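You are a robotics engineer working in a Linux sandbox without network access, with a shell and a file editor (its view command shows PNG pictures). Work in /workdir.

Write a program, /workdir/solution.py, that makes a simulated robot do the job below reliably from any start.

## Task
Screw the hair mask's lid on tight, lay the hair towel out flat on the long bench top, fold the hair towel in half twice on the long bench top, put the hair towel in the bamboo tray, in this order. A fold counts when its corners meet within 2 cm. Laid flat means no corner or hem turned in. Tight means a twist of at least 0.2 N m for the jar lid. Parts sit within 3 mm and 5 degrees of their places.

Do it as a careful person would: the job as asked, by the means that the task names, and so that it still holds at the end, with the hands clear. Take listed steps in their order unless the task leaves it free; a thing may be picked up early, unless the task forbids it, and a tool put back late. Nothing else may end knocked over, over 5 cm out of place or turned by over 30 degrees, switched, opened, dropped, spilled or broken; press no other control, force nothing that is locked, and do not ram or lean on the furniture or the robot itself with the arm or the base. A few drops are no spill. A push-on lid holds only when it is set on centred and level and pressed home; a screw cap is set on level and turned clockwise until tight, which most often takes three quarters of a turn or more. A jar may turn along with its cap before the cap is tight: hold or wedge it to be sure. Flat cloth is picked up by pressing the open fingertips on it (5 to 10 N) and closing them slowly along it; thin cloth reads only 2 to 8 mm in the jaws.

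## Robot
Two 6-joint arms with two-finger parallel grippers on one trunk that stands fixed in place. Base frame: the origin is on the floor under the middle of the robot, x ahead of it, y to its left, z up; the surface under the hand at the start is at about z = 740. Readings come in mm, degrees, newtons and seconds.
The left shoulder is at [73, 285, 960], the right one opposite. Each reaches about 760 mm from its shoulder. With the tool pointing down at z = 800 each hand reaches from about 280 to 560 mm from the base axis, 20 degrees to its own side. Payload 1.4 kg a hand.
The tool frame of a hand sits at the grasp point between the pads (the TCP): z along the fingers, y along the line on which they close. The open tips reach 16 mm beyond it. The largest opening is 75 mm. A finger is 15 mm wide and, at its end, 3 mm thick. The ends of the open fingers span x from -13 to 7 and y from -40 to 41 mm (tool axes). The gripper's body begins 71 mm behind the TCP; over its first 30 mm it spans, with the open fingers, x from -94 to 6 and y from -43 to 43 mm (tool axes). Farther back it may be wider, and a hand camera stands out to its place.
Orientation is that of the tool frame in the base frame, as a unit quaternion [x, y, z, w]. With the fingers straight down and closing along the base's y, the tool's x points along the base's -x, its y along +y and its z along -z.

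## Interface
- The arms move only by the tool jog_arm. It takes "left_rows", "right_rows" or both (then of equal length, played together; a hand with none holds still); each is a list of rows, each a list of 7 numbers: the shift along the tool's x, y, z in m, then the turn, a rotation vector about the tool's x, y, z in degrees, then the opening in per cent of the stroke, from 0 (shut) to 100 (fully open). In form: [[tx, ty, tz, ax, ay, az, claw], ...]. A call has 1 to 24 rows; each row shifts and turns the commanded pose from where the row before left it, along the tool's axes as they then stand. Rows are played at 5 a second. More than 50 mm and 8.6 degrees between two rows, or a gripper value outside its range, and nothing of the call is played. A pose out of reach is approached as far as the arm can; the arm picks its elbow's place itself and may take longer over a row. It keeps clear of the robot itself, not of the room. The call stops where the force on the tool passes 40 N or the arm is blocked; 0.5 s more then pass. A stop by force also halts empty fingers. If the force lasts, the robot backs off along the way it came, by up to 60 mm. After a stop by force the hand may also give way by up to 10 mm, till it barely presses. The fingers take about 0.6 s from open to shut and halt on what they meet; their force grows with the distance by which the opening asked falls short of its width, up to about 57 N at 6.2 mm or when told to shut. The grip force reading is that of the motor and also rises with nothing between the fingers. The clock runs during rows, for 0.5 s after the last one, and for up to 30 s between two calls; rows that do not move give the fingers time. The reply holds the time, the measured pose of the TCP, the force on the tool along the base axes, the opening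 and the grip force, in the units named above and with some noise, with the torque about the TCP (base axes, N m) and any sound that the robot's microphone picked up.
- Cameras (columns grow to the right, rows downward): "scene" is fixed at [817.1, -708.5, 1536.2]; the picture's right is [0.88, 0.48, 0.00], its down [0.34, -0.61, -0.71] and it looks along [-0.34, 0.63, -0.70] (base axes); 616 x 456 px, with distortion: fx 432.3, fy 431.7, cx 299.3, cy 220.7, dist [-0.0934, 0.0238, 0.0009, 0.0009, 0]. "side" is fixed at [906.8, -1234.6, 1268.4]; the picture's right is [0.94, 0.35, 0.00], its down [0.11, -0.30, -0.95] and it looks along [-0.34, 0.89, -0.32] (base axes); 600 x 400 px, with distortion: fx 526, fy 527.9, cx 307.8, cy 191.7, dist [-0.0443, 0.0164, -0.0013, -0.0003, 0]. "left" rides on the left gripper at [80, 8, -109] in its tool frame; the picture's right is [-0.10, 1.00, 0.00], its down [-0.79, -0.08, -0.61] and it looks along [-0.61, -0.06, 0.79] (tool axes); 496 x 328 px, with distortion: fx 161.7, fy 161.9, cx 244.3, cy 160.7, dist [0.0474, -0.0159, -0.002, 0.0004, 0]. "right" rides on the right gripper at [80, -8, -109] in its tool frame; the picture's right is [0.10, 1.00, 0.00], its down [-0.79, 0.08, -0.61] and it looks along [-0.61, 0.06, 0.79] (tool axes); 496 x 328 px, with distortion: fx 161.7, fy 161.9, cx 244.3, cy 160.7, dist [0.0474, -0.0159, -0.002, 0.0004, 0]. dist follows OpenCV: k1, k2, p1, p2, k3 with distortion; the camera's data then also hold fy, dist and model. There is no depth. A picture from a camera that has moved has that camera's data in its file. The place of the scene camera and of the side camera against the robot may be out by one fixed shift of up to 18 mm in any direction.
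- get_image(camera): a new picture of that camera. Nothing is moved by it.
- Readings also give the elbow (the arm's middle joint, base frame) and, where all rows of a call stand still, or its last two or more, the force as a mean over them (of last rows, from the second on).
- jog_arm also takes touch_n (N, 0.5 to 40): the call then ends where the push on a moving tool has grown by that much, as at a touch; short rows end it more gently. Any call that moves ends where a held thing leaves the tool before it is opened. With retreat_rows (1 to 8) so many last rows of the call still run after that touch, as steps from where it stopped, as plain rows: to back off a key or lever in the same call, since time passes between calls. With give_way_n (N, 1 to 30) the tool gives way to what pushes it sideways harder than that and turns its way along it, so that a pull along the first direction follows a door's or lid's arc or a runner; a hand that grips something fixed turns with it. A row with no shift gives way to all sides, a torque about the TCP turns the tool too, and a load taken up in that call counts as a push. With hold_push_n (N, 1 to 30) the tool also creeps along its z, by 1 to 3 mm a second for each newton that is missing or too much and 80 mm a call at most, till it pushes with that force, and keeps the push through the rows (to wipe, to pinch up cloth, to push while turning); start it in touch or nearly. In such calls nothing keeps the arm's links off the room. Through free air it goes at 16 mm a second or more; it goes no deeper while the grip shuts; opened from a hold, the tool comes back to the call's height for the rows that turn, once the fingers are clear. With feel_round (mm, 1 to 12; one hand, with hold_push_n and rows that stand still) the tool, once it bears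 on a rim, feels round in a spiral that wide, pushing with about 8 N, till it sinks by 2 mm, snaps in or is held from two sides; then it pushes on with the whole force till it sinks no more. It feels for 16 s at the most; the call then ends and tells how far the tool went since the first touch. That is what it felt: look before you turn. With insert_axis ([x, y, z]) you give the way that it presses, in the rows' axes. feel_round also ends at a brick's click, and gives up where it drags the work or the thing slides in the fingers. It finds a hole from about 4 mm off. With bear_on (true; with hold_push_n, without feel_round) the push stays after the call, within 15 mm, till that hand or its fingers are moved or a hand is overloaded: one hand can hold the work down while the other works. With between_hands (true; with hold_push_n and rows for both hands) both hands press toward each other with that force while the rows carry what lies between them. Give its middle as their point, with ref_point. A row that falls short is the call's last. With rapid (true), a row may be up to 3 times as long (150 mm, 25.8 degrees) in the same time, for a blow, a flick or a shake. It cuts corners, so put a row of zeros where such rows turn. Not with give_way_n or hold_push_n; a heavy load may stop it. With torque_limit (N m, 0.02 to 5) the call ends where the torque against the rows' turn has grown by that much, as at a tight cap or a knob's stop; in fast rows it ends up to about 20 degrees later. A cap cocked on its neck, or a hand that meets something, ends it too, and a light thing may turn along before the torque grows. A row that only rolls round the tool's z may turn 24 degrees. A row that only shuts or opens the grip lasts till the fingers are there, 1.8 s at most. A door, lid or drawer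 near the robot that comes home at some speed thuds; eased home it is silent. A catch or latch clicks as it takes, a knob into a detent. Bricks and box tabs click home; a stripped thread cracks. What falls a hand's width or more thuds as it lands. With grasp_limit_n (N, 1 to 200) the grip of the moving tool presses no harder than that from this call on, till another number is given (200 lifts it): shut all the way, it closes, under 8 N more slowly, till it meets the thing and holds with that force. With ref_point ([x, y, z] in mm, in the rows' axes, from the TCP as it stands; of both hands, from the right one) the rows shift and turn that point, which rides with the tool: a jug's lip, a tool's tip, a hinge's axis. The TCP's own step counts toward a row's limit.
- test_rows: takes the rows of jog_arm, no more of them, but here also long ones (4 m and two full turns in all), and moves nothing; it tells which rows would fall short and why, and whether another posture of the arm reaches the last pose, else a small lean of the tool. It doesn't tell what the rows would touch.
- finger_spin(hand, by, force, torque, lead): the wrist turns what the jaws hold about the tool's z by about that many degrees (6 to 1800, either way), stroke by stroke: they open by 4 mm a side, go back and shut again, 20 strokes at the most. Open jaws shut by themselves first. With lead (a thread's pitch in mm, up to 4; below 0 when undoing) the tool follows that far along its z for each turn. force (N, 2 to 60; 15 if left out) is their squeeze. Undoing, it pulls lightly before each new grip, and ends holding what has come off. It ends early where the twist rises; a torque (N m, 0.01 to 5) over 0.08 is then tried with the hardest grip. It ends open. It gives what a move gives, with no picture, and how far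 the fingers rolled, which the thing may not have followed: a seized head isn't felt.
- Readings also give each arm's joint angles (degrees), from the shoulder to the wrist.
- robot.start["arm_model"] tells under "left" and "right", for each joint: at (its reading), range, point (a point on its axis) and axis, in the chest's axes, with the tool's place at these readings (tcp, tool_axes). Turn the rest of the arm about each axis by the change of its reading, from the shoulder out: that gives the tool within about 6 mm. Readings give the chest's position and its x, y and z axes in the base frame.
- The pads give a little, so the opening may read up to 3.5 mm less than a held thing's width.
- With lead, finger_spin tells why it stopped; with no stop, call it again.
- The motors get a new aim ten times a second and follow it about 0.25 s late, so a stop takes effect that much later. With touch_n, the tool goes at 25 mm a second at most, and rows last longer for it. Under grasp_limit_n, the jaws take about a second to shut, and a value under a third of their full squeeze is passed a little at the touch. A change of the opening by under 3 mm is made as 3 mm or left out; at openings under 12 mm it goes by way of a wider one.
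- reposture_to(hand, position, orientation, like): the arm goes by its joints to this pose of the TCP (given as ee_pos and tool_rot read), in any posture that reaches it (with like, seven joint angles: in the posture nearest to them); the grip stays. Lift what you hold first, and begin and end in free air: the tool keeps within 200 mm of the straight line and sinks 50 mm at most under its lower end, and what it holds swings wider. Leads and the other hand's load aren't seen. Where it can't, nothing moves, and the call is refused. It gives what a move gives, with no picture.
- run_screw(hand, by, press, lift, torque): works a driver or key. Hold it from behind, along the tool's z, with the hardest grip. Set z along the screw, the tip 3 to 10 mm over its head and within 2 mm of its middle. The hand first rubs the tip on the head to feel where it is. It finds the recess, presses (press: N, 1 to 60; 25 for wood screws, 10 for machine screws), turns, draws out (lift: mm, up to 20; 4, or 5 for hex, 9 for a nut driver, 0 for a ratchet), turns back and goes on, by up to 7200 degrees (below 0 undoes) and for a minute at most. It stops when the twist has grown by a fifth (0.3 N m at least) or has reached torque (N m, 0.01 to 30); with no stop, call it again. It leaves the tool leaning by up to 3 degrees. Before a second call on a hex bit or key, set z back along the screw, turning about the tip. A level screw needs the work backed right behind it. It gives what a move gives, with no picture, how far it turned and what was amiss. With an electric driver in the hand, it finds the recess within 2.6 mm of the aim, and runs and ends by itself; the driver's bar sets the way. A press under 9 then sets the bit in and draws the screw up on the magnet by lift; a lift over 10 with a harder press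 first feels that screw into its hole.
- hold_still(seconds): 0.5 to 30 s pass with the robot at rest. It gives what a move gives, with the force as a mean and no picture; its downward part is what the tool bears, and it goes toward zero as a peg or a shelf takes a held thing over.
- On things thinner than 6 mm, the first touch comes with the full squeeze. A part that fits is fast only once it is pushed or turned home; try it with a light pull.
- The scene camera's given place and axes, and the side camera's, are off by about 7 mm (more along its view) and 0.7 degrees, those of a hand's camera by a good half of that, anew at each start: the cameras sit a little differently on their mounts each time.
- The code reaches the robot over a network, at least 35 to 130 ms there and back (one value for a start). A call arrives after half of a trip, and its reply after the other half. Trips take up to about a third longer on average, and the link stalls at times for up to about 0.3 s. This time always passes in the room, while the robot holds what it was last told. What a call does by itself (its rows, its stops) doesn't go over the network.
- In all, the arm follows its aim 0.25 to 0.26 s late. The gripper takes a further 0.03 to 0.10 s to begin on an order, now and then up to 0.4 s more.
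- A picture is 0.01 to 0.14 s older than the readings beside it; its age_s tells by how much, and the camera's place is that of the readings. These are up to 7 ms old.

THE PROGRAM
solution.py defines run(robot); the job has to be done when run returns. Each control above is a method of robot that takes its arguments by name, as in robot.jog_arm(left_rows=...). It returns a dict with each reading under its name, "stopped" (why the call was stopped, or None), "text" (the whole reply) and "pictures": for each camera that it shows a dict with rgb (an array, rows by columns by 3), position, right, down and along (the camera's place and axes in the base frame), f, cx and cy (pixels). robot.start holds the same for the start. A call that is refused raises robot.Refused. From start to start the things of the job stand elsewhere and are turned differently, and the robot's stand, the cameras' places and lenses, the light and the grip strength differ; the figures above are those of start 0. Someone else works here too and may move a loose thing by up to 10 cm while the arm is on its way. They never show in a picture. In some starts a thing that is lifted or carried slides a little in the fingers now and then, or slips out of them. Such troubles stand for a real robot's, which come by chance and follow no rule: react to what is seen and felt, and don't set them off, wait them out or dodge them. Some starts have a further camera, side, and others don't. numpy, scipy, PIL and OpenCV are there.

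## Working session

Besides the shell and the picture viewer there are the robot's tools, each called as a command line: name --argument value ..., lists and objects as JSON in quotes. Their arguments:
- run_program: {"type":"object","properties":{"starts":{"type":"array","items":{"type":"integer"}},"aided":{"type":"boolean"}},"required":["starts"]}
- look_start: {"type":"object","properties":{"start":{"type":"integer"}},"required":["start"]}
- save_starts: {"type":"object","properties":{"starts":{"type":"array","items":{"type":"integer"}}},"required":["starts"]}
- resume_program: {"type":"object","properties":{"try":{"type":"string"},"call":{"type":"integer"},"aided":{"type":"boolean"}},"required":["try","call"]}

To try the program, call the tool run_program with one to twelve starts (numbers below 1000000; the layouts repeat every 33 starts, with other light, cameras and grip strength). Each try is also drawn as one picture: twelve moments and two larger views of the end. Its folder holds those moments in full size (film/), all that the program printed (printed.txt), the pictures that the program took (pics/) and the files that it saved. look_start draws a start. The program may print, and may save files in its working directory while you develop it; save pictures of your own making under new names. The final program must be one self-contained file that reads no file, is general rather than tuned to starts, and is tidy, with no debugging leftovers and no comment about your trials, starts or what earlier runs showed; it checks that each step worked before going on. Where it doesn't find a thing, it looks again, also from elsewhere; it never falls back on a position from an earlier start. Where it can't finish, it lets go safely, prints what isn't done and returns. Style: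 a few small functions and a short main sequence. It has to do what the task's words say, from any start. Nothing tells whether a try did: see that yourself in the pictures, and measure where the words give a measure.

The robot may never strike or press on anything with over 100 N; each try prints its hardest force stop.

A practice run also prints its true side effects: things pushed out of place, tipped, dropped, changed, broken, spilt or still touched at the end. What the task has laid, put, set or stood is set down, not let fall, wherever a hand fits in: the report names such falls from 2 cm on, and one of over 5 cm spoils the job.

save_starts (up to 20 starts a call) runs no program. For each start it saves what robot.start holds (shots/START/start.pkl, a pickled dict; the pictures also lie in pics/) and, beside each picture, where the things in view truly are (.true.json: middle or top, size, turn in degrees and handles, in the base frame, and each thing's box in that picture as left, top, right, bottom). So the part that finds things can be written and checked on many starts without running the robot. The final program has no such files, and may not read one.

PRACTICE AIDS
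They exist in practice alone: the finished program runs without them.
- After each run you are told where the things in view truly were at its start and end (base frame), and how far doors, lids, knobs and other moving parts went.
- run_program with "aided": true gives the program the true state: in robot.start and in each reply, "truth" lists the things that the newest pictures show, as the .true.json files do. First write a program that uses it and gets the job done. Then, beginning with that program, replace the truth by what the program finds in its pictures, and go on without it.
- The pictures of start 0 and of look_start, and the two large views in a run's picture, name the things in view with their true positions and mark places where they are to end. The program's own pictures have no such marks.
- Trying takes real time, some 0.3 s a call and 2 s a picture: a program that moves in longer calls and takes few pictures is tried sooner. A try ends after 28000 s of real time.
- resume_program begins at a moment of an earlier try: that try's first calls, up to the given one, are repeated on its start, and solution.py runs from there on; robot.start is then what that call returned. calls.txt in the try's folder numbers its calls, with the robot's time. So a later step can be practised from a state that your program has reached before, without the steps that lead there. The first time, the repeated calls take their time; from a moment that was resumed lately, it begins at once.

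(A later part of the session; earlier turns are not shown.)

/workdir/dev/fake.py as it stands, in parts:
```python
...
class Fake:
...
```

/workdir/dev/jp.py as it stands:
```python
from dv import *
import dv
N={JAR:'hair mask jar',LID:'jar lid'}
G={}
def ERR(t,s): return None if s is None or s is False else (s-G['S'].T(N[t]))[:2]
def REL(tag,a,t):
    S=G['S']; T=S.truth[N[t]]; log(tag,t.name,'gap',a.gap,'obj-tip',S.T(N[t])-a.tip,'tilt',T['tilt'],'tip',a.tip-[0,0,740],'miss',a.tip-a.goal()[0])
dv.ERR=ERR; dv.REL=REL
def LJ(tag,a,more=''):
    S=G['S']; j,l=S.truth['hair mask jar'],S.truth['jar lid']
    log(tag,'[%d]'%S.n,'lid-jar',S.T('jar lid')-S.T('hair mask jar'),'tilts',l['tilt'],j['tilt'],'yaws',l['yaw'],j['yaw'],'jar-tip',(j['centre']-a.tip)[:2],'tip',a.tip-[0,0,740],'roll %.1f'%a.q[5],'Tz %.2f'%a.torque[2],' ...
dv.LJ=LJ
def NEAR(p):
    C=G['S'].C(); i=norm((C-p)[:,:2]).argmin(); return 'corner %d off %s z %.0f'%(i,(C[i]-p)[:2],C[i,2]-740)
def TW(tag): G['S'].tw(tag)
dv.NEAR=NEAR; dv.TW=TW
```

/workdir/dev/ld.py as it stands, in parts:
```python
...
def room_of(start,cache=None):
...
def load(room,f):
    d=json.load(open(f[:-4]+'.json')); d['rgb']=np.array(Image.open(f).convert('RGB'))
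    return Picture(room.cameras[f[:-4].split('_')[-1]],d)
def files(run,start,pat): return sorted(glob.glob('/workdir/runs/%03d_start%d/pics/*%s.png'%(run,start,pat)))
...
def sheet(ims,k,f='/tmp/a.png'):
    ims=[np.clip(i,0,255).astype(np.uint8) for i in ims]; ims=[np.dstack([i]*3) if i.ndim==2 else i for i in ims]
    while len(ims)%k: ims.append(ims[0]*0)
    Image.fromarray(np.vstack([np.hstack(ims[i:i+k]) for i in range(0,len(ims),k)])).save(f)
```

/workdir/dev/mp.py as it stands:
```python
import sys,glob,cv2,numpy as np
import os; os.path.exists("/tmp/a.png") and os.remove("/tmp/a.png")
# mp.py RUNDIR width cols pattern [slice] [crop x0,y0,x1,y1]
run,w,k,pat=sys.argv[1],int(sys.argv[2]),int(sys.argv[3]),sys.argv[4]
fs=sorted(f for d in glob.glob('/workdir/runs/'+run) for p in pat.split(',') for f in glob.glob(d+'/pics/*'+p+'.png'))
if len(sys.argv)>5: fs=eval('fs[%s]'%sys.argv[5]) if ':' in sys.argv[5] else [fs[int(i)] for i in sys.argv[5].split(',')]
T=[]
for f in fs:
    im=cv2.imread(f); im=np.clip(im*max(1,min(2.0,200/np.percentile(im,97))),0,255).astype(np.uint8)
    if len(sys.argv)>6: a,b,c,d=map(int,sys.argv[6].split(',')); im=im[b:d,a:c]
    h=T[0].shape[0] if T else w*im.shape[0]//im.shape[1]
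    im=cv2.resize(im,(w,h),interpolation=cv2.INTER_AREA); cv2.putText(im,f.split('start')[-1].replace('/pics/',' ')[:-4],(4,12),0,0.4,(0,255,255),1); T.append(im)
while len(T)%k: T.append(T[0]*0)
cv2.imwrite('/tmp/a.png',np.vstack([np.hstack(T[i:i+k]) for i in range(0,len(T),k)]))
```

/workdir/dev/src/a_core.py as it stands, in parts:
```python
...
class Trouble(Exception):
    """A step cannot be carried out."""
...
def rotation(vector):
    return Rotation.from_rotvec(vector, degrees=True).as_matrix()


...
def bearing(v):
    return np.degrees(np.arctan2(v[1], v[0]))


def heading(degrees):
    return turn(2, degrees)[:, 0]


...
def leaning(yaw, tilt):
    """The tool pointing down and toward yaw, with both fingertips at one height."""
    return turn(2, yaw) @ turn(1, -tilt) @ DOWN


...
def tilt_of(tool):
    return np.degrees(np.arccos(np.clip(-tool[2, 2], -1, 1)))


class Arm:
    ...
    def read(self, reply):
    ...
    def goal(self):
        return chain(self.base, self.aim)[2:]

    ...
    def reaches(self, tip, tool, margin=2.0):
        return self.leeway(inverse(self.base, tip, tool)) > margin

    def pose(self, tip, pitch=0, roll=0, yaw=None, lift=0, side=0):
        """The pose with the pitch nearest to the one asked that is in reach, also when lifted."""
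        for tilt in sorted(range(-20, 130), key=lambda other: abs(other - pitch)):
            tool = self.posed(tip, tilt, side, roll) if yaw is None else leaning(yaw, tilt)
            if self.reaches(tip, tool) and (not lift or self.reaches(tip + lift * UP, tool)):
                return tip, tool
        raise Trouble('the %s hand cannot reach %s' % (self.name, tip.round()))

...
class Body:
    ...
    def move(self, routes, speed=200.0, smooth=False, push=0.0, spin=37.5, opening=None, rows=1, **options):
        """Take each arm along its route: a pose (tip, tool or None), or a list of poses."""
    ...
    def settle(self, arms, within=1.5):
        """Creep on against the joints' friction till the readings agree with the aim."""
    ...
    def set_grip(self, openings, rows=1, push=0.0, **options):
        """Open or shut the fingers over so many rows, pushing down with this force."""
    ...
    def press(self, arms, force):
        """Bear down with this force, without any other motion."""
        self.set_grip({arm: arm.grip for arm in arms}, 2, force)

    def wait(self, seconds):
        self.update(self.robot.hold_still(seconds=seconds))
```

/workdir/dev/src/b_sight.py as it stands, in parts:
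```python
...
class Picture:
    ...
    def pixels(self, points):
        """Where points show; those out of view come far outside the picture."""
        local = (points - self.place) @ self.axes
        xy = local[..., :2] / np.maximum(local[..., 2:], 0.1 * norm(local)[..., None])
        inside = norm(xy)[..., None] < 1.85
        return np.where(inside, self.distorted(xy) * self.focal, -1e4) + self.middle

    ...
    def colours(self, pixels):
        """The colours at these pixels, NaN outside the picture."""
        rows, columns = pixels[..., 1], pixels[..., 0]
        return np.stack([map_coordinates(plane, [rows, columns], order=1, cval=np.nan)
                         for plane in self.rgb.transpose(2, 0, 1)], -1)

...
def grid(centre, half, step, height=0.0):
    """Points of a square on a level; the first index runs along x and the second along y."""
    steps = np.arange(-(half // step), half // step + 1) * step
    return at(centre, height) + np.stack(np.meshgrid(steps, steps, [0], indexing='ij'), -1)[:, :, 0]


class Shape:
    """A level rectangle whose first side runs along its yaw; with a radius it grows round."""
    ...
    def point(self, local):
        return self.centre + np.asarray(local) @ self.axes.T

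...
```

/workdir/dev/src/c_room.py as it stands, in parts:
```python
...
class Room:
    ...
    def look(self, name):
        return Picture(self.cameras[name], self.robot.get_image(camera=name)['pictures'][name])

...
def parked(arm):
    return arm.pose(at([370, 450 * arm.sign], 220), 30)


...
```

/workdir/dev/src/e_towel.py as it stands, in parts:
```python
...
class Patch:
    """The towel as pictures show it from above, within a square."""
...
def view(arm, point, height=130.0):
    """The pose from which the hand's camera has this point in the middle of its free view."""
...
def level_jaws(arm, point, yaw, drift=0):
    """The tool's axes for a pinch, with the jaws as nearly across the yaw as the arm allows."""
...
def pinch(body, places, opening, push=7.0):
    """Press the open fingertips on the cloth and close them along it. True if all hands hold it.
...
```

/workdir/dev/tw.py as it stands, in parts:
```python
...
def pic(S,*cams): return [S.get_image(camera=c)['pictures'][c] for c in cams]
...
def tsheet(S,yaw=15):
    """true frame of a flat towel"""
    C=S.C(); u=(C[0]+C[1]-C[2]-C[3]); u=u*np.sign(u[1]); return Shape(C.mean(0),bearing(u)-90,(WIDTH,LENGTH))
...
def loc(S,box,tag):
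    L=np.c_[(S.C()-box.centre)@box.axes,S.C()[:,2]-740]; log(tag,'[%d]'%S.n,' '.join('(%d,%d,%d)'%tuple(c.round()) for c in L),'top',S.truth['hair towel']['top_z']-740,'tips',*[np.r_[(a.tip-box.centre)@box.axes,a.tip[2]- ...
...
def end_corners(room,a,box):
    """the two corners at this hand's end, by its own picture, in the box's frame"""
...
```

View /tmp/a.png

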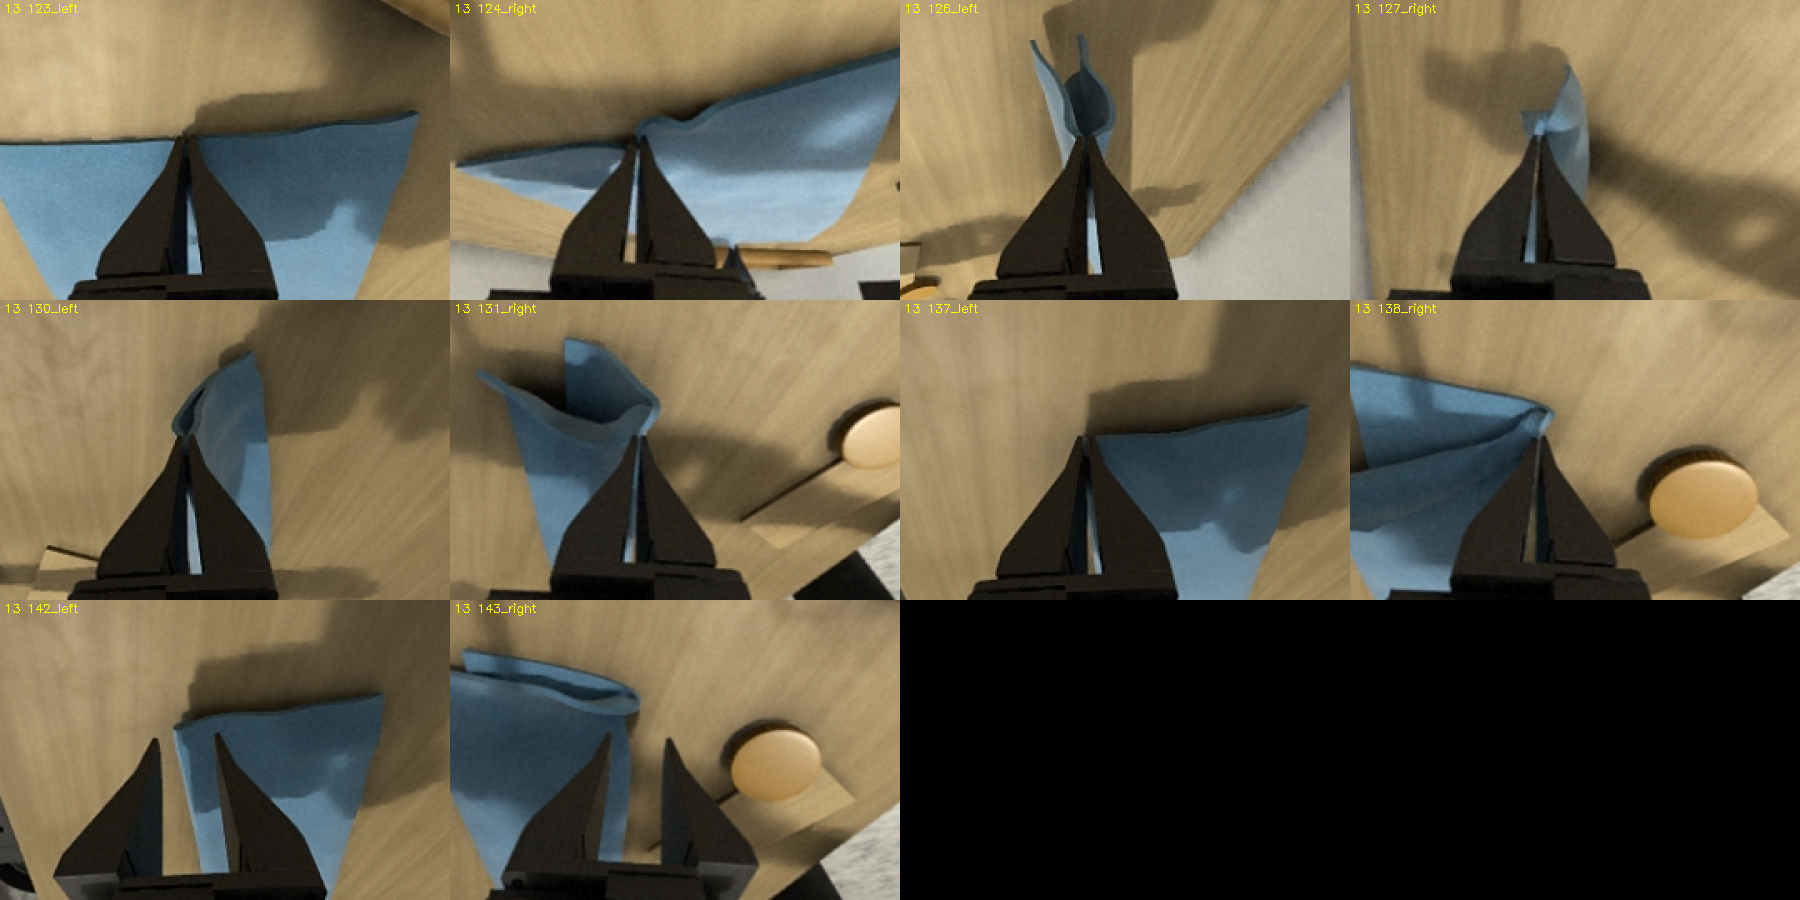

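```bash
cd /workdir; cat >> dev/tw.py <<'E'
def swung(b,box,half,tools,*stops):
    out={}
    for a in b.arms:
        out[a]=[]
        for x,h,lean in stops:
            p=at(box.point([x,half*a.sign]),h)
            for extra in range(0,60,2):
                tool=rotation(-(lean+extra)*box.axes[:,1])@tools[a]
                if a.reaches(p,tool): break
            else: raise Trouble('no reach %s %s'%(a.name,(x,h,lean)))
            out[a].append((p,tool))
    return out
E
cat > solution.py <<'E'
import sys; sys.path.insert(0,'/workdir/dev')
from tw import *
@guard
def run(S,room,b):
    G['b']=b; box=tsheet(S); yaw=box.yaw-90; loc(S,box,'start')
    for a in b.arms: a.grip=40
    b.move({a:(at(box.point([0,200*a.sign]),40),level_jaws(a,box.point([0,200*a.sign]),yaw)) for a in b.arms})
    E={a:end_corners(room,a,box) for a in b.arms}
    pinch(b,{a:(box.point([E[a][0]+1,(E[a][1]-12)*a.sign]),yaw,np.zeros(3)) for a in b.arms},40); loc(S,box,'pinched'); E={a:end_corners(room,a,box) for a in b.arms}
    h=(b.left.tip-b.right.tip)@box.axes[:,1]/2+3; T={a:a.goal()[1] for a in b.arms}
    b.move(swung(b,box,h,T,(0,50,0),(20,150,15),(90,150,25)),smooth=True,speed=120); pic(S,'left','right'); loc(S,box,'up')
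    b.move(swung(b,box,h,T,(80,132,25),(-20,100,40)),speed=100); pic(S,'left','right'); loc(S,box,'brushed')
    b.move(swung(b,box,h,T,(-60,70,45),(-100,25,45),(-120,16,45)),speed=100); b.settle(b.arms); pic(S,'left','right'); loc(S,box,'over')
    b.set_grip({a:22 for a in b.arms},4); b.move({a:(a.goal()[0]-55*a.goal()[1][:,2],None) for a in b.arms},speed=100); pic(S,'left','right'); loc(S,box,'open')
    a=b.right
    b.move({b.left:parked(b.left),a:a.pose(at(box.point([-65,0]),120),0,yaw=box.yaw)},spin=42); pic(S,'right'); loc(S,box,'ready')
E
cat > dev/dry.py <<'E'
"""dry run of solution.py on the kinematic stand-in: dry.py RUN START CALL_PICS  (corners given)"""
import sys,os; sys.path.insert(0,'/workdir/dev'); sys.path.insert(0,'/workdir')
import tw; from tw import *; from fake import Fake; import ld
st=int(sys.argv[1]); C=eval(sys.argv[2]); os.makedirs('/tmp/0_start%d'%st,exist_ok=True); os.chdir('/tmp/0_start%d'%st)
start=pickle.load(open('/workdir/shots/%d/start.pkl'%st,'rb')); start['truth']=[dict(name='hair towel',own_corners=C,top_z=746,lies_open=1)]
tw.end_corners=lambda room,a,box:(0,218); tw.log=print
import solution; F=Fake(start); F.hold=4; solution.run(F); print('t',F.t)
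E
export OMP_NUM_THREADS=1; python dev/dry.py 13 '[[371,57,743],[626,115,743],[726,-303,748],[481,-365,743]]' | cut -c1-200
```

```text
start [0] (-131,219,3) (131,214,3) (126,-216,8) (-126,-217,3) top 6 tips [-132.  473.  233.   75.] [-300. -190.  232.   75.]
pinch [('left', 4, 3), ('right', 4, 22)]
pinched [9] (-131,219,3) (131,214,3) (126,-216,8) (-126,-217,3) top 6 tips [-10. 214. -27.   4.] [ -20. -195.  -29.    4.]
up [12] (-131,219,3) (131,214,3) (126,-216,8) (-126,-217,3) top 6 tips [ 93. 208. 147.   4.] [  92. -205.  147.    4.]
brushed [15] (-131,219,3) (131,214,3) (126,-216,8) (-126,-217,3) top 6 tips [-21. 206. 103.   4.] [ -21. -209.  103.    4.]
over [22] (-131,219,3) (131,214,3) (126,-216,8) (-126,-217,3) top 6 tips [-123.  210.   12.    4.] [-123. -207.   12.    4.]
open [26] (-131,219,3) (131,214,3) (126,-216,8) (-126,-217,3) top 6 tips [-160.  208.   57.   22.] [-157. -183.   53.   22.]
ready [28] (-131,219,3) (131,214,3) (126,-216,8) (-126,-217,3) top 6 tips [-36. 602. 219.  22.] [-66.   2. 117.  22.]
t 28.400000000000002
```

resume_program --try "runs/029_start13" --call 82 --aided true

```text
start 13: the program ran to its end; ended at 168 s after 32 calls; force stops 0; side effects: none; picture: runs/039_start13/film.png
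truly, at the start (base frame, mm): hair mask jar middle [363.0, -487.0, 768.0], turned 156.0 degrees; jar lid middle [368.0, -353.0, 753.0], turned -7.0 degrees; hair towel middle [632.0, -355.0, 760.0], its own corners [[559.0, -262.0, 743.0], [686.0, -261.0, 743.0], [757.0, -326.0, 752.0], [597.0, -461.0, 750.0]], 28% lying open; long bench top top [635.0, 135.0, 740.0], turned -90.0 degrees; towel basket top [472.0, 290.0, 745.0], turned -104.0 degrees; jar board middle [343.0, -277.0, 744.0], turned -111.0 degrees; bamboo tray middle [472.0, 290.0, 755.0], turned -104.0 degrees
truly, at the end (base frame, mm): hair mask jar middle [363.0, -487.0, 768.0], turned 156.0 degrees; jar lid middle [368.0, -354.0, 753.0], turned -7.0 degrees; hair towel middle [493.0, -129.0, 746.0], its own corners [[505.0, 98.0, 743.0], [490.0, 90.0, 749.0], [598.0, -325.0, 749.0], [593.0, -330.0, 745.0]], 51% lying open; long bench top top [635.0, 135.0, 740.0], turned -90.0 degrees; towel basket top [472.0, 290.0, 745.0], turned -104.0 degrees; jar board middle [343.0, -277.0, 744.0], turned -111.0 degrees; bamboo tray middle [472.0, 290.0, 755.0], turned -104.0 degrees
```

```bash
cd /workdir; cat runs/039_start13/log.txt | cut -c1-220; tail -1 runs/039_start13/calls.txt | cut -c1-200; python dev/mp.py 039_start13 400 4 left,right 7:15 130,60,400,240
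```

```text
start [4] (-131,219,3) (131,214,3) (126,-216,8) (-126,-217,3) top 11.0 tips [-99. 180. 167.  44.] [ -90. -168.  172.   44.]
  end left -137 137 mid 0.1 u [206. 203.] true [-131.  131.] [219. 214.]
  end right -129 134 mid 2.4 u [216. 221.] true [-126.  126.] [-216. -217.]
pinch [('left', 3.9, 2), ('right', 4.7, 26)]
pinched [12] (-114,221,3) (101,213,3) (112,-220,3) (-112,-216,3) top 19.0 tips [ -3. 194.  -1.   4.] [   1. -205.    8.    5.]
  end left -120 96 mid -12.1 u [218. 208.] true [-114.  101.] [221. 213.]
  end right -116 117 mid 0.5 u [216. 225.] true [-112.  112.] [-220. -216.]
up [17] (97,221,18) (103,217,37) (104,-210,33) (94,-214,32) top 162.0 tips [ 88. 200. 144.   4.] [  87. -201.  154.    4.]
brushed [20] (49,223,3) (34,215,11) (43,-211,6) (36,-214,3) top 107.0 tips [-22. 201.  92.   4.] [ -22. -200.  100.    4.]
over [26] (8,227,3) (-9,222,9) (-3,-206,9) (-9,-210,4) top 23.0 tips [-120.  204.   16.    4.] [-121. -203.   16.    4.]
open [30] (9,227,3) (-7,222,9) (-3,-206,9) (-9,-210,5) top 22.0 tips [-158.  207.   51.   22.] [-155. -179.   56.   21.]
ready [32] (9,227,3) (-7,222,9) (-3,-206,9) (-9,-210,5) top 22.0 tips [-31. 601. 219.  22.] [-65.   0. 123.  21.]
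114 168.2 s get_image
```

View /tmp/a.png

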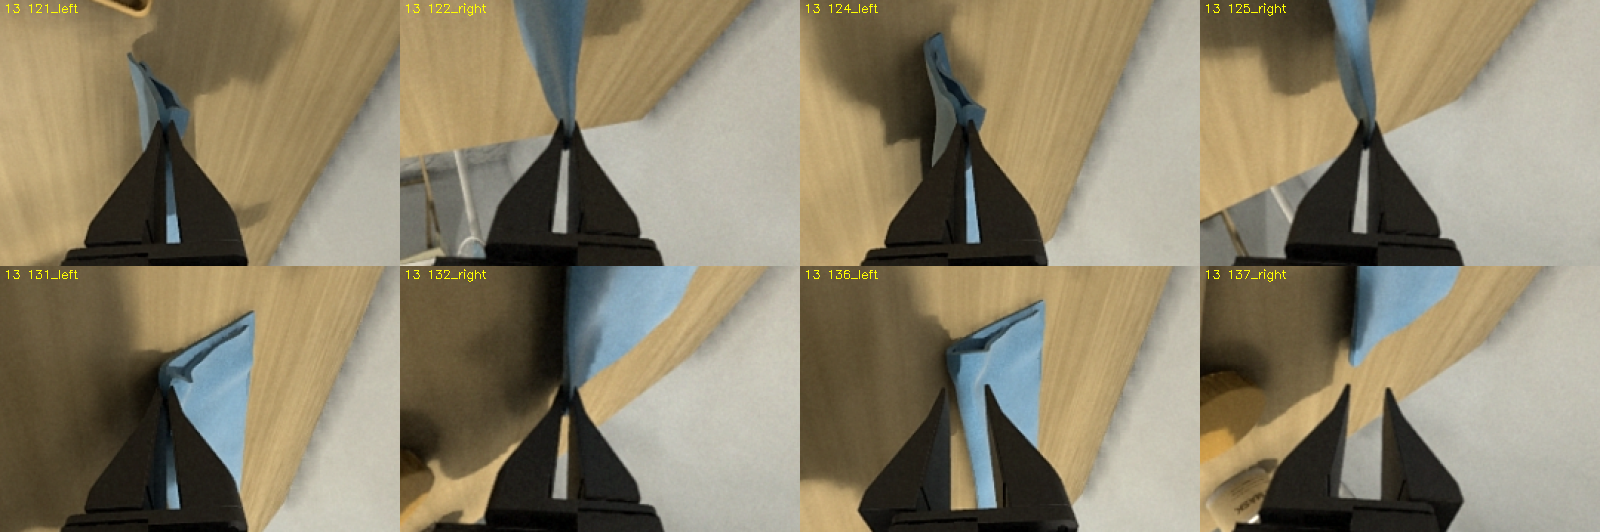

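```bash
cd /workdir; export OMP_NUM_THREADS=1; cat > dev/t.py <<'E'
from ld import *
room=room_of(13); ims=[]
C=np.array([[371,57,743],[626,115,743],[726,-303,748],[481,-365,743.]]); u=C[0]+C[1]-C[2]-C[3]; box=Shape(C.mean(0),bearing(u)-90)
for a in room.body.arms: a.gap=40
for run in (36,37,38,39):
    f=files(run,13,'_left')[2]; p=load(room,f); print(f[-12:],((p.tip-box.centre)@box.axes),p.tip[2]-740,p.q,'tilt',tilt_of(p.tool))
    g=box.point(grid([0,200],160,1)[:,110:-110,:2])+4*UP; im=np.nan_to_num(p.colours(p.pixels(g)))*1.5
    for c in C[:2]: x,y=((c-box.centre)@box.axes+[160,-150]).round().astype(int); cv2.circle(im,(y,x),2,(255,0,0),-1)
    ims.append(cv2.resize(im.transpose(1,0,2).astype(np.float32),None,fx=2,fy=2))
sheet(ims,2)
E
python dev/t.py
```

```text
118_left.png [ -6.2 193.2] -0.4706667675797007 [-31.   73.8  37.3  66.8  -1.8 -42.7] tilt 1.6137748687791613
121_left.png [ -6.  191.7] -0.34326107409970064 [-31.5  75.8  33.3  69.2  -0.8 -42.2] tilt 0.5727095638899146
123_left.png [-10.  199.9] -1.5948211533511767 [-31.4  71.3  42.7  64.4  -0.3 -42.7] tilt 0.17480253036733084
118_left.png [ -4.5 192.8] -0.538077618377315 [-30.9  74.4  36.   67.4  -1.9 -43. ] tilt 1.7836397482209696
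```

View /tmp/a.png

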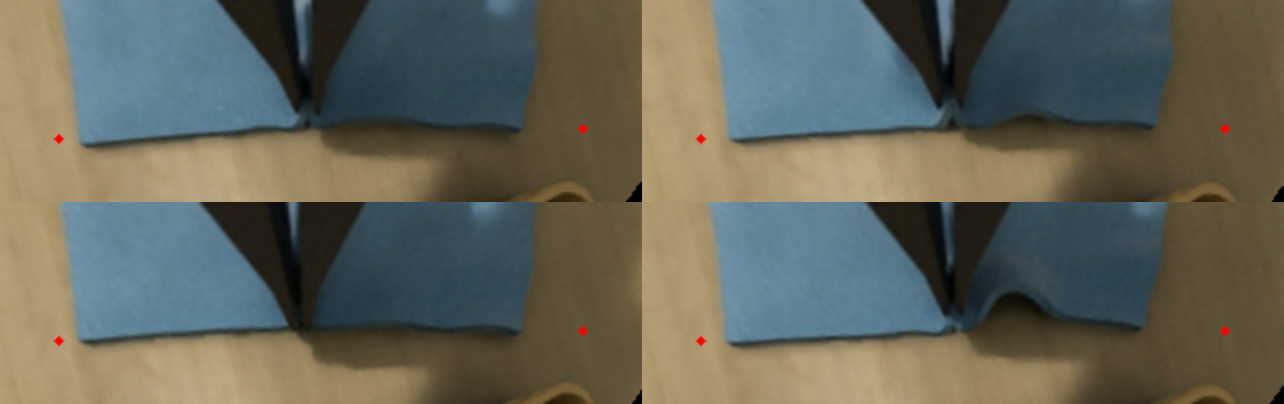

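```bash
cd /workdir; export OMP_NUM_THREADS=1; sed -i "s/'_left')\[2\]/'_left')[1]/" dev/t.py; python dev/t.py
```

```text
109_left.png [ -1.6 200.6] 40.228811355804396 [-30.7  72.   31.8  74.5  -0.2 -43.3] tilt 0.025480133108566623
109_left.png [ -3.9 202.9] 36.22557758923824 [-30.7  72.7  31.5  75.1  -0.2 -43.3] tilt 0.9412955283772397
109_left.png [  0.6 205.3] 39.92171051538082 [-30.2  70.5  35.   72.8  -0.1 -44.1] tilt 0.08430283149465534
109_left.png [ -0.1 199.7] 39.547193087984624 [-30.7  73.1  29.7  75.5  -0.2 -43.5] tilt 0.06098104297831104
```

View /tmp/a.png

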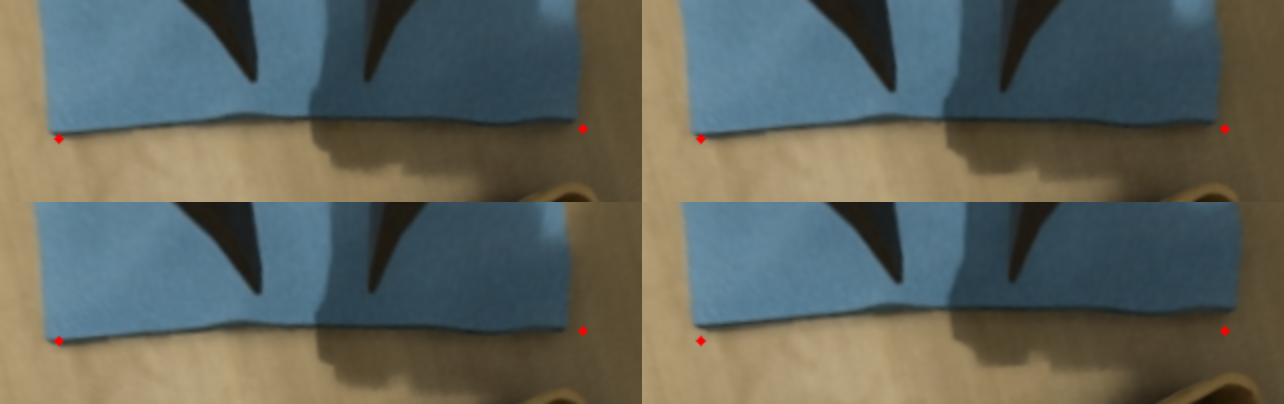

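```bash
cd /workdir; cat >> dev/tw.py <<'E'
def swing1(a,box,tool,axis,*stops):
    """stops: x,y,h,lean about the box's axis"""
    out=[]
    for x,y,h,lean in stops:
        p=at(box.point([x,y]),h)
        for extra in range(0,60,2):
            t=rotation(lean*box.axes[:,axis]); t=rotation(-extra*(t@tool)[:,1])@t@tool
            if a.reaches(p,t): break
        else: raise Trouble('no reach %s %s'%(a.name,(x,y,h,lean)))
        if extra: log('  extra',extra,x,y,h)
        out.append((p,t))
    return {a:out}
def strip_box(S):
    C=S.C(); u=(C[0]+C[1]-C[2]-C[3]); u=u*np.sign(u[1]); yaw=bearing(u)-90
    return Shape(C.mean(0)-62*heading(yaw),yaw,(124,LENGTH))
def seen(room,a,box,tag=''):
    pt=Patch(room,[room.look(a.name)],box.centre,260,6); L=(pt.points-box.centre)@box.axes
    m=abs(L[:,0])<30; c=abs(L[:,1])<60
    log('  seen',tag,'u',L[m,1].min().round(),L[m,1].max().round(),'v',L[c,0].min().round(),L[c,0].max().round()); return (L[c,0].min()+L[c,0].max())/2,(L[m,1].min()+L[m,1].max())/2
E
cat > solution.py <<'E'
import sys; sys.path.insert(0,'/workdir/dev')
from tw import *
@guard
def run(S,room,b):
    G['b']=b; box=strip_box(S); loc(S,box,'start'); a=b.right; a.grip=70
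    b.move({a:a.pose(at(box.point([15,0]),220),0,yaw=box.yaw)})
    b.move({a:a.pose(at(box.point([15,0]),90),0,yaw=box.yaw)})
    seen(room,a,box); seen(room,a,box); b.wait(0.5); m=seen(room,a,box)
    pinch(b,{a:(box.point(m),box.yaw,np.zeros(3))},70,8); pic(S,'right'); loc(S,box,'pinched2'); T=a.goal()[1]
    b.move(swing1(a,box,T,0,(0,0,60,0),(0,-20,245,0),(0,-150,245,-15)),smooth=True,speed=120); pic(S,'right','scene'); loc(S,box,'up')
    b.move(swing1(a,box,T,0,(0,-150,222,-15),(0,-40,185,-30)),speed=100); pic(S,'right'); loc(S,box,'brushed')
    b.move(swing1(a,box,T,0,(0,30,120,-45),(0,100,30,-45),(0,125,22,-45)),speed=100); pic(S,'right'); loc(S,box,'over')
    b.set_grip({a:36},4); b.move({a:(a.goal()[0]-70*a.goal()[1][:,2],None)},speed=100); pic(S,'right'); loc(S,box,'open')
    b.move({a:view(a,box.point([0,0]),140)}); pic(S,'right','scene'); loc(S,box,'end')
E
export OMP_NUM_THREADS=1; sed -i 's/tw.log=print/tw.seen=lambda *a:(0,0); tw.log=print/' dev/dry.py; python dev/dry.py 13 '[[505,98,743],[490,90,749],[598,-325,749],[593,-330,745]]' | cut -c1-200
```

```text
start [0] (70,219,3) (54,214,9) (65,-215,9) (59,-218,5) top 6 tips [-75. 462. 233.  75.] [-232. -203.  232.   75.]
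pinch [('right', 4, 2)]
pinched2 [12] (70,219,3) (54,214,9) (65,-215,9) (59,-218,5) top 6 tips [-75. 462. 233.  75.] [-12.  -1. -26.   4.]
  extra 14 0 -20 245
  extra 12 0 -150 245
up [15] (70,219,3) (54,214,9) (65,-215,9) (59,-218,5) top 6 tips [-75. 462. 233.  75.] [  -0. -152.  242.    4.]
  extra 10 0 -150 222
  extra 10 0 -40 185
brushed [17] (70,219,3) (54,214,9) (65,-215,9) (59,-218,5) top 6 tips [-75. 462. 233.  75.] [ -0. -39. 182.   4.]
  extra 16 0 30 120
  extra 22 0 100 30
  extra 26 0 125 22
over [19] (70,219,3) (54,214,9) (65,-215,9) (59,-218,5) top 6 tips [-75. 462. 233.  75.] [ -0. 127.  19.   4.]
ERROR try: job(*boot(robot)) File "/workdir/solution.py", line 13, in run File "/workdir/dev/src/a_core.py", line 281, in move dv.Trouble: the right hand cannot reach [418.  27. 806.]
t 24.399999999999995
```

```bash
cd /workdir; python - <<'E'
s=open('solution.py').read()
s=s.replace("(0,-20,245,0),(0,-150,245,-15)","(0,0,245,0),(0,130,245,15)").replace("(0,-150,222,-15),(0,-40,185,-30)","(0,130,222,15),(0,20,185,30)").replace("(0,30,120,-45),(0,100,30,-45),(0,125,22,-45)","(0,-50,120,45),(0,-120,30,45),(0,-145,22,45)")
open('solution.py','w').write(s)
E
export OMP_NUM_THREADS=1; python dev/dry.py 13 '[[505,98,743],[490,90,749],[598,-325,749],[593,-330,745]]' | grep -E 'extra|ERR'
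```

```text
  extra 14 0 0 245
  extra 14 0 130 245
  extra 12 0 130 222
  extra 4 0 20 185
  extra 4 0 -50 120
  extra 6 0 -120 30
  extra 8 0 -145 22
ERROR try: job(*boot(robot)) File "/workdir/solution.py", line 13, in run File "/workdir/dev/src/a_core.py", line 281, in move dv.Trouble: the right hand cannot reach [ 521. -322.  811.]
```

resume_program --try "runs/039_start13" --call 114 --aided true

```text
start 13: the program ran to its end; ended at 195 s after 25 calls; force stops 0; side effects: hair towel is still touched; picture: runs/040_start13/film.png
truly, at the start (base frame, mm): hair mask jar middle [363.0, -487.0, 768.0], turned 156.0 degrees; jar lid middle [368.0, -353.0, 753.0], turned -7.0 degrees; hair towel middle [632.0, -355.0, 760.0], its own corners [[559.0, -262.0, 743.0], [686.0, -261.0, 743.0], [757.0, -326.0, 752.0], [597.0, -461.0, 750.0]], 28% lying open; long bench top top [635.0, 135.0, 740.0], turned -90.0 degrees; towel basket top [472.0, 290.0, 745.0], turned -104.0 degrees; jar board middle [343.0, -277.0, 744.0], turned -111.0 degrees; bamboo tray middle [472.0, 290.0, 755.0], turned -104.0 degrees
truly, at the end (base frame, mm): hair mask jar middle [363.0, -487.0, 768.0], turned 156.0 degrees; jar lid middle [368.0, -354.0, 753.0], turned -7.0 degrees; hair towel middle [501.0, -187.0, 752.0], its own corners [[540.0, -71.0, 743.0], [530.0, -76.0, 753.0], [575.0, -96.0, 743.0], [494.0, -57.0, 743.0]], 29% lying open; long bench top top [635.0, 135.0, 740.0], turned -90.0 degrees; towel basket top [472.0, 290.0, 745.0], turned -104.0 degrees; jar board middle [343.0, -277.0, 744.0], turned -111.0 degrees; bamboo tray middle [472.0, 290.0, 755.0], turned -104.0 degrees
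```

```bash
cd /workdir; cat runs/040_start13/log.txt | cut -c1-220; tail -1 runs/040_start13/calls.txt | cut -c1-200; python dev/mp.py 040_start13 450 4 right,scene 6:
```

```text
start [4] (70,219,3) (54,214,9) (65,-215,9) (59,-218,5) top 22.0 tips [ 24. 592. 219.  22.] [  1.  -9. 123.  21.]
  seen  u -222.0 229.0 v -59.0 77.0
  seen  u -223.0 229.0 v -59.0 78.0
  seen  u -223.0 229.0 v -59.0 77.0
pinch [('right', 7.6, 1)]
pinched2 [17] (67,196,3) (52,191,9) (69,-184,10) (61,-192,6) top 40.0 tips [ 24. 593. 220.  22.] [7. 4. 6. 8.]
  extra 14 0 0 245
  extra 14 0 130 245
up [20] (91,112,59) (81,120,67) (96,84,72) (45,116,23) top 280.0 tips [ 24. 593. 220.  22.] [ -1. 125. 240.   8.]
  extra 12 0 130 222
  extra 4 0 20 185
brushed [22] (68,65,3) (58,65,10) (67,-2,3) (33,97,3) top 207.0 tips [ 24. 593. 220.  22.] [ -2.  16. 179.   7.]
  extra 4 0 -50 120
  extra 6 0 -120 30
  extra 8 0 -145 22
over [24] (66,46,3) (55,43,13) (93,14,3) (24,70,3) top 43.0 tips [ 24. 593. 220.  22.] [  -1. -145.   21.    7.]
ERROR try: job(*boot(robot)) File "solution.py", line 13, in run File "/workdir/dev/src/a_core.py", line 281, in move dv.Trouble: the right hand cannot reach [ 521. -322.  811.]
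139 194.5 s jog_arm
```

View /tmp/a.png

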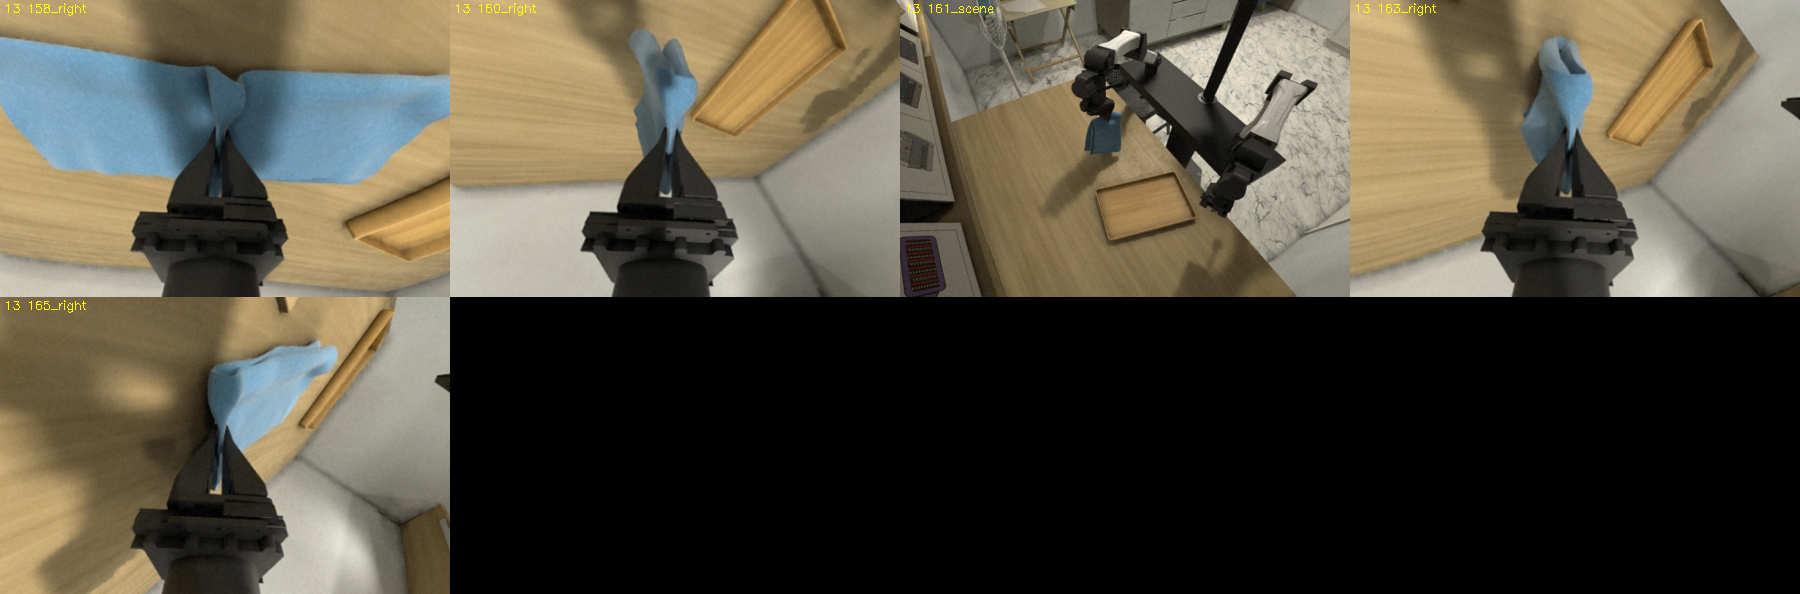

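```bash
cd /workdir; cat > solution.py <<'E'
import sys; sys.path.insert(0,'/workdir/dev')
from tw import *
@guard
def run(S,room,b):
    G['b']=b; box=strip_box(S); loc(S,box,'start'); a=b.right; a.grip=60
    T=rotation(7*box.axes[:,0])@leaning(box.yaw,24); Q=lambda y,h,x=8: (at(box.point([x,y]),h),T)
    b.move({a:[Q(-150,80),Q(-210,40),Q(-210,16)]},smooth=True); b.settle([a],2.5)
    b.move({a:Q(-210,7)},speed=25,push=7); pic(S,'right'); loc(S,box,'down')
    b.move({a:Q(-186,7)},push=7,opening=0,rows=10); b.press([a],7); pic(S,'right'); loc(S,box,'pinched')
    b.move({a:[Q(-180,30),Q(-140,90),Q(0,150)]},smooth=True,speed=120); pic(S,'right','scene'); loc(S,box,'up')
    T=leaning(box.yaw,24)
    b.move({a:[Q(120,100),Q(170,45),Q(185,22)]},smooth=True,speed=120); b.settle([a]); pic(S,'right'); loc(S,box,'over')
    b.set_grip({a:50},6); pic(S,'right'); loc(S,box,'open')
    b.move({a:Q(185,80)},speed=100); pic(S,'right'); loc(S,box,'risen')
    b.move({a:view(a,box.point([0,110]),140)}); pic(S,'right','scene'); loc(S,box,'end')
E
export OMP_NUM_THREADS=1; python dev/dry.py 13 '[[505,98,743],[490,90,749],[598,-325,749],[593,-330,745]]' | grep -E 'extra|ERR'
```

```text
(no output)
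```

resume_program --try "runs/039_start13" --call 114 --aided true

```text
start 13: the program ran to its end; ended at 202 s after 30 calls; force stops 0; side effects: none; picture: runs/041_start13/film.png
truly, at the start (base frame, mm): hair mask jar middle [363.0, -487.0, 768.0], turned 156.0 degrees; jar lid middle [368.0, -353.0, 753.0], turned -7.0 degrees; hair towel middle [632.0, -355.0, 760.0], its own corners [[559.0, -262.0, 743.0], [686.0, -261.0, 743.0], [757.0, -326.0, 752.0], [597.0, -461.0, 750.0]], 28% lying open; long bench top top [635.0, 135.0, 740.0], turned -90.0 degrees; towel basket top [472.0, 290.0, 745.0], turned -104.0 degrees; jar board middle [343.0, -277.0, 744.0], turned -111.0 degrees; bamboo tray middle [472.0, 290.0, 755.0], turned -104.0 degrees
truly, at the end (base frame, mm): hair mask jar middle [363.0, -487.0, 768.0], turned 156.0 degrees; jar lid middle [368.0, -354.0, 753.0], turned -7.0 degrees; hair towel middle [469.0, -27.0, 752.0], its own corners [[511.0, 89.0, 743.0], [494.0, 82.0, 749.0], [509.0, 91.0, 751.0], [507.0, 83.0, 758.0]], 26% lying open; long bench top top [635.0, 135.0, 740.0], turned -90.0 degrees; towel basket top [472.0, 290.0, 745.0], turned -104.0 degrees; bamboo tray middle [472.0, 290.0, 755.0], turned -104.0 degrees; jar board middle [343.0, -277.0, 744.0], turned -111.0 degrees
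```

```bash
cd /workdir; cat runs/041_start13/log.txt | cut -c1-220; tail -1 runs/041_start13/calls.txt | cut -c1-200; python dev/mp.py 041_start13 450 4 right 2: 60,20,440,240
```

```text
start [4] (70,219,3) (54,214,9) (65,-215,9) (59,-218,5) top 22.0 tips [ 23. 592. 219.  22.] [  1.  -9. 123.  21.]
down [11] (70,219,3) (54,214,9) (64,-214,9) (58,-218,5) top 22.0 tips [ 24. 592. 219.  22.] [  -1. -208.    7.   60.]
pinched [14] (72,209,3) (56,205,9) (59,-220,13) (49,-225,3) top 24.0 tips [ 24. 592. 220.  22.] [   1. -191.    7.    9.]
up [17] (72,209,3) (56,205,9) (64,-25,147) (45,-38,130) top 158.0 tips [ 24. 593. 220.  22.] [  5.   2. 145.   7.]
over [23] (76,214,3) (58,212,9) (71,170,37) (55,147,30) top 52.0 tips [ 24. 593. 220.  22.] [  8. 186.  23.   8.]
open [25] (72,208,3) (55,205,8) (70,210,11) (54,152,47) top 50.0 tips [ 24. 593. 220.  22.] [  8. 190.  19.  50.]
risen [27] (74,208,3) (56,205,9) (73,211,11) (69,204,18) top 38.0 tips [ 24. 593. 220.  22.] [  4. 188.  74.  50.]
end [30] (74,208,3) (56,205,9) (73,211,11) (69,204,18) top 38.0 tips [ 25. 593. 220.  22.] [  4. 112. 137.  50.]
144 202.0 s get_image
```

View /tmp/a.png

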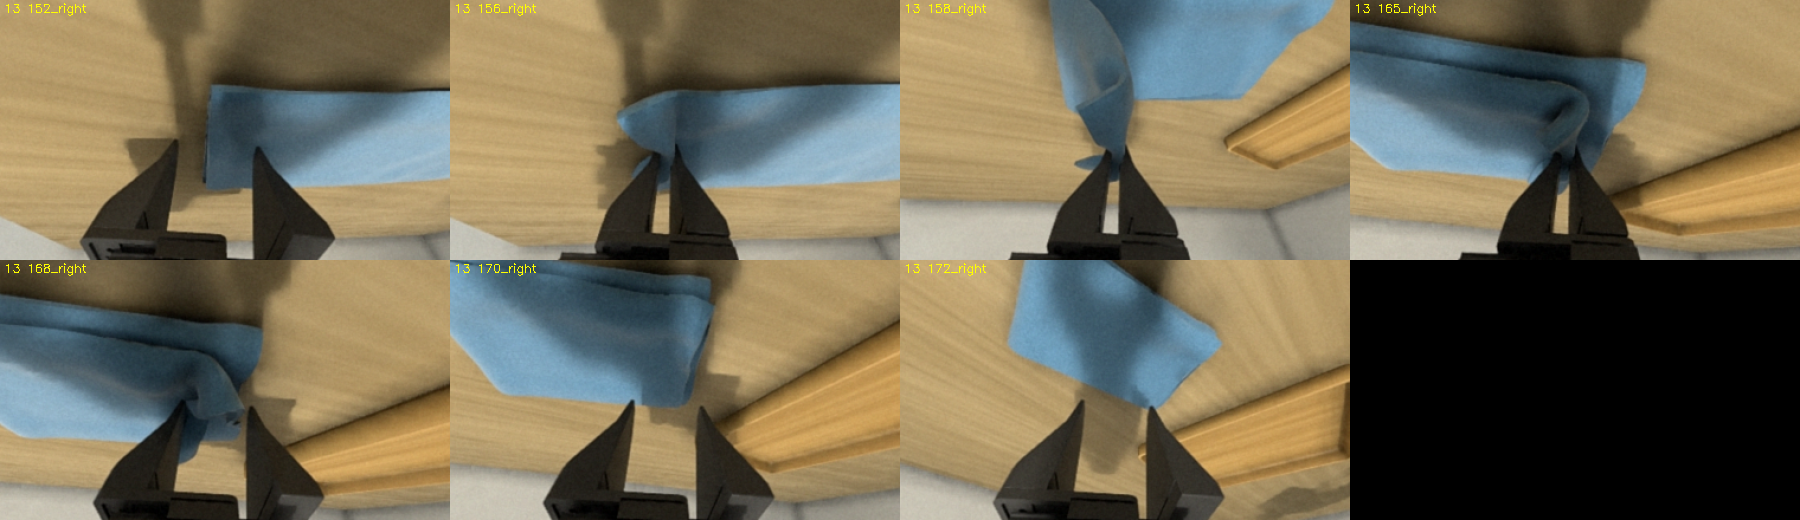

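```bash
cd /workdir; cat dev/t_dry2.py; sed -n 1,60p dev/src/d_jar.py; grep -n "def close_jar" -A32 dev/src/d_jar.py
```

```text
import sys; sys.path.insert(0,'/workdir/dev'); sys.path.insert(0,'/workdir')
import os; os.chdir('/tmp')
from fake import *; import dv,jp,t_site
dv.log=dv.TW=dv.NEAR=lambda *a:None
def fe(room,arm,g,d): room.body.move({arm:view(arm,g)}); return g
dv.find_end=fe
class FP:
    def __init__(s,room,p,c,h): s.c=c
    def tip(s,d): return s.c+60*d
    def footing(s,y,d): return s.c
dv.Patch=FP
for s,r in t_site.rooms():
    if len(sys.argv)>1 and str(s) not in sys.argv: continue
    F=Fake(pickle.load(open('/workdir/shots/13/start.pkl','rb'))); F.hold=4
    r.robot=F; b=r.body=Body(F); site=find_site(r); r.look=lambda n:None
    T=[[(round(tilt_of(t)),round(wrap(yaw_of(t)-site.yaw))) for t in [level_jaws(a,site.point([v,191*a.sign]),site.yaw)]][0] for v in (122,-122) for a in b.arms]
    try:
        for side in (1,-1): take_hem(r,Shape(site.point([side*131,0]),site.yaw),side); dv.stretch=lambda b,site,stop:(b.move(both(b,site,175,stop)),175)[1]; lay_edge(b,site,side)
        fold_long(r,site); print(s,site.centre[:2],site.yaw,T)
    except Trouble as e:
        import traceback; print(s,site.centre[:2],site.yaw,T,e,[l.name+':%d'%l.lineno for l in traceback.extract_tb(e.__traceback__)][1:4])


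# ------------------------------------------------------------------- the jar

HOVER = 95.0
GRIP_HEIGHTS = {JAR: 16.0, LID: 2.5}
CARRY = 28.0
SEATED = 50.5
LID_GRIP = 51.0
HOLD_HEIGHT = 170.0
TIGHT = 0.55


def holds(arm, thing):
    return -3 < arm.gap - thing.width < 2


def round_grasp(room, arm, thing):
    """The tool's axes and the fingertips' height that suit a round thing where it stands."""
    foot, choices = room.places[thing], []
    for turned in range(-100, 101, 10):
        yaw = bearing(foot - arm.base) + turned
        fingers = Shape(foot, yaw).point([[[x, side * y] for x in (-8, 12) for y in (28, 44)] for side in (-1, 1)])
        under = BOARD_HEIGHT * (room.board.outside(fingers).min(1) < 3)
        height = max(under.max() + 2, room.support(foot, thing.width / 2) * (thing is JAR) + GRIP_HEIGHTS[thing])
        try:
            tool = arm.pose(at(foot, height), yaw=yaw, lift=70)[1]
        except Trouble:
            continue
        cost = (abs(turned) / 30 + tilt_of(tool) + max(0, 20 - room.clearance(fingers, thing).min())
                + (thing is LID) * (2 * np.ptp(under) + under.max()))
        choices.append((cost, tool, height))
    for _, tool, height in sorted(choices, key=lambda choice: choice[0]):
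        if foot[0] > 340 or all(room.body.allows(arm, at(foot - [6, 0, 0], up), tool) for up in (height, 50, HOVER)):
            return tool, height
    raise Trouble('the %s is out of reach' % thing.name)


def sight(room, picture, thing):
    """Where the picture shows the thing, near its last place, or None."""
    rough = thing.search([picture], room.places[thing], 140, room.is_open)
    return None if rough is None else thing.measure(picture, at(rough, room.support(rough, thing.width / 2)))


def pick_up(room, arm, thing):
    """Hover till the thing shows right under the hand, grip it and lift it a little.

    Returns the height of the fingertips over the thing's foot.
    """
    body = room.body
    for _ in range(10):
        tool, height = round_grasp(room, arm, thing)
        arm.grip = 75
        body.move({arm: arm.pose(at(room.places[thing], HOVER), tilt_of(tool), yaw=yaw_of(tool))})
        seen = sight(room, room.look(arm.name), thing)
        log('seen',thing.name,seen,ERR(thing,seen),'height %.0f'%height,'tilt %.0f'%tilt_of(tool))
        if seen is None:
            room.take_stock(room.tour(VIEWS))
            continue
        moved, room.places[thing] = norm(flat(seen - room.places[thing])), seen
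234:def close_jar(room):
235-    """Stand the jar on a free spot, screw the lid on tight and put the jar out of the way."""
236-    body, arm = room.body, room.body.right
237-    body.move({body.left: parked(body.left), arm: arm.pose(at([400, -300], 170))})
238-    spot = room.free_spot(arm, [380, -130], JAR, 100, 300)
239-    set_down(room, arm, JAR, spot, pick_up(room, arm, JAR))
240-    height = pick_up(room, arm, LID)
241-    if room.board.outside(room.places[LID]) < LID.width / 2 + 5:
242-        set_down(room, arm, LID, room.free_spot(arm, room.places[LID], LID, 95), height + 2)
243-        height = pick_up(room, arm, LID)
244-    for _ in range(3):
245-        place = lay_lid_on(room, arm, height)
246-        align(body, arm, place)
247-        if not thread_on(body, arm, place):
248-            body.set_grip({arm: 75}, 3)
249-            body.move({arm: upright(arm, place, HOVER + 30)})
250-            raise Trouble('the lid fell off the jar')
251-        if tighten(room, arm, at(place, 0)):
252-            del room.places[LID]
253-            set_down(room, arm, JAR, room.free_spot(arm, [180, -600], JAR, 55), LID_GRIP - 2)
254-            return
255-        height = GRIP_HEIGHTS[LID]
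256-    raise Trouble('the lid does not take to the thread')
```

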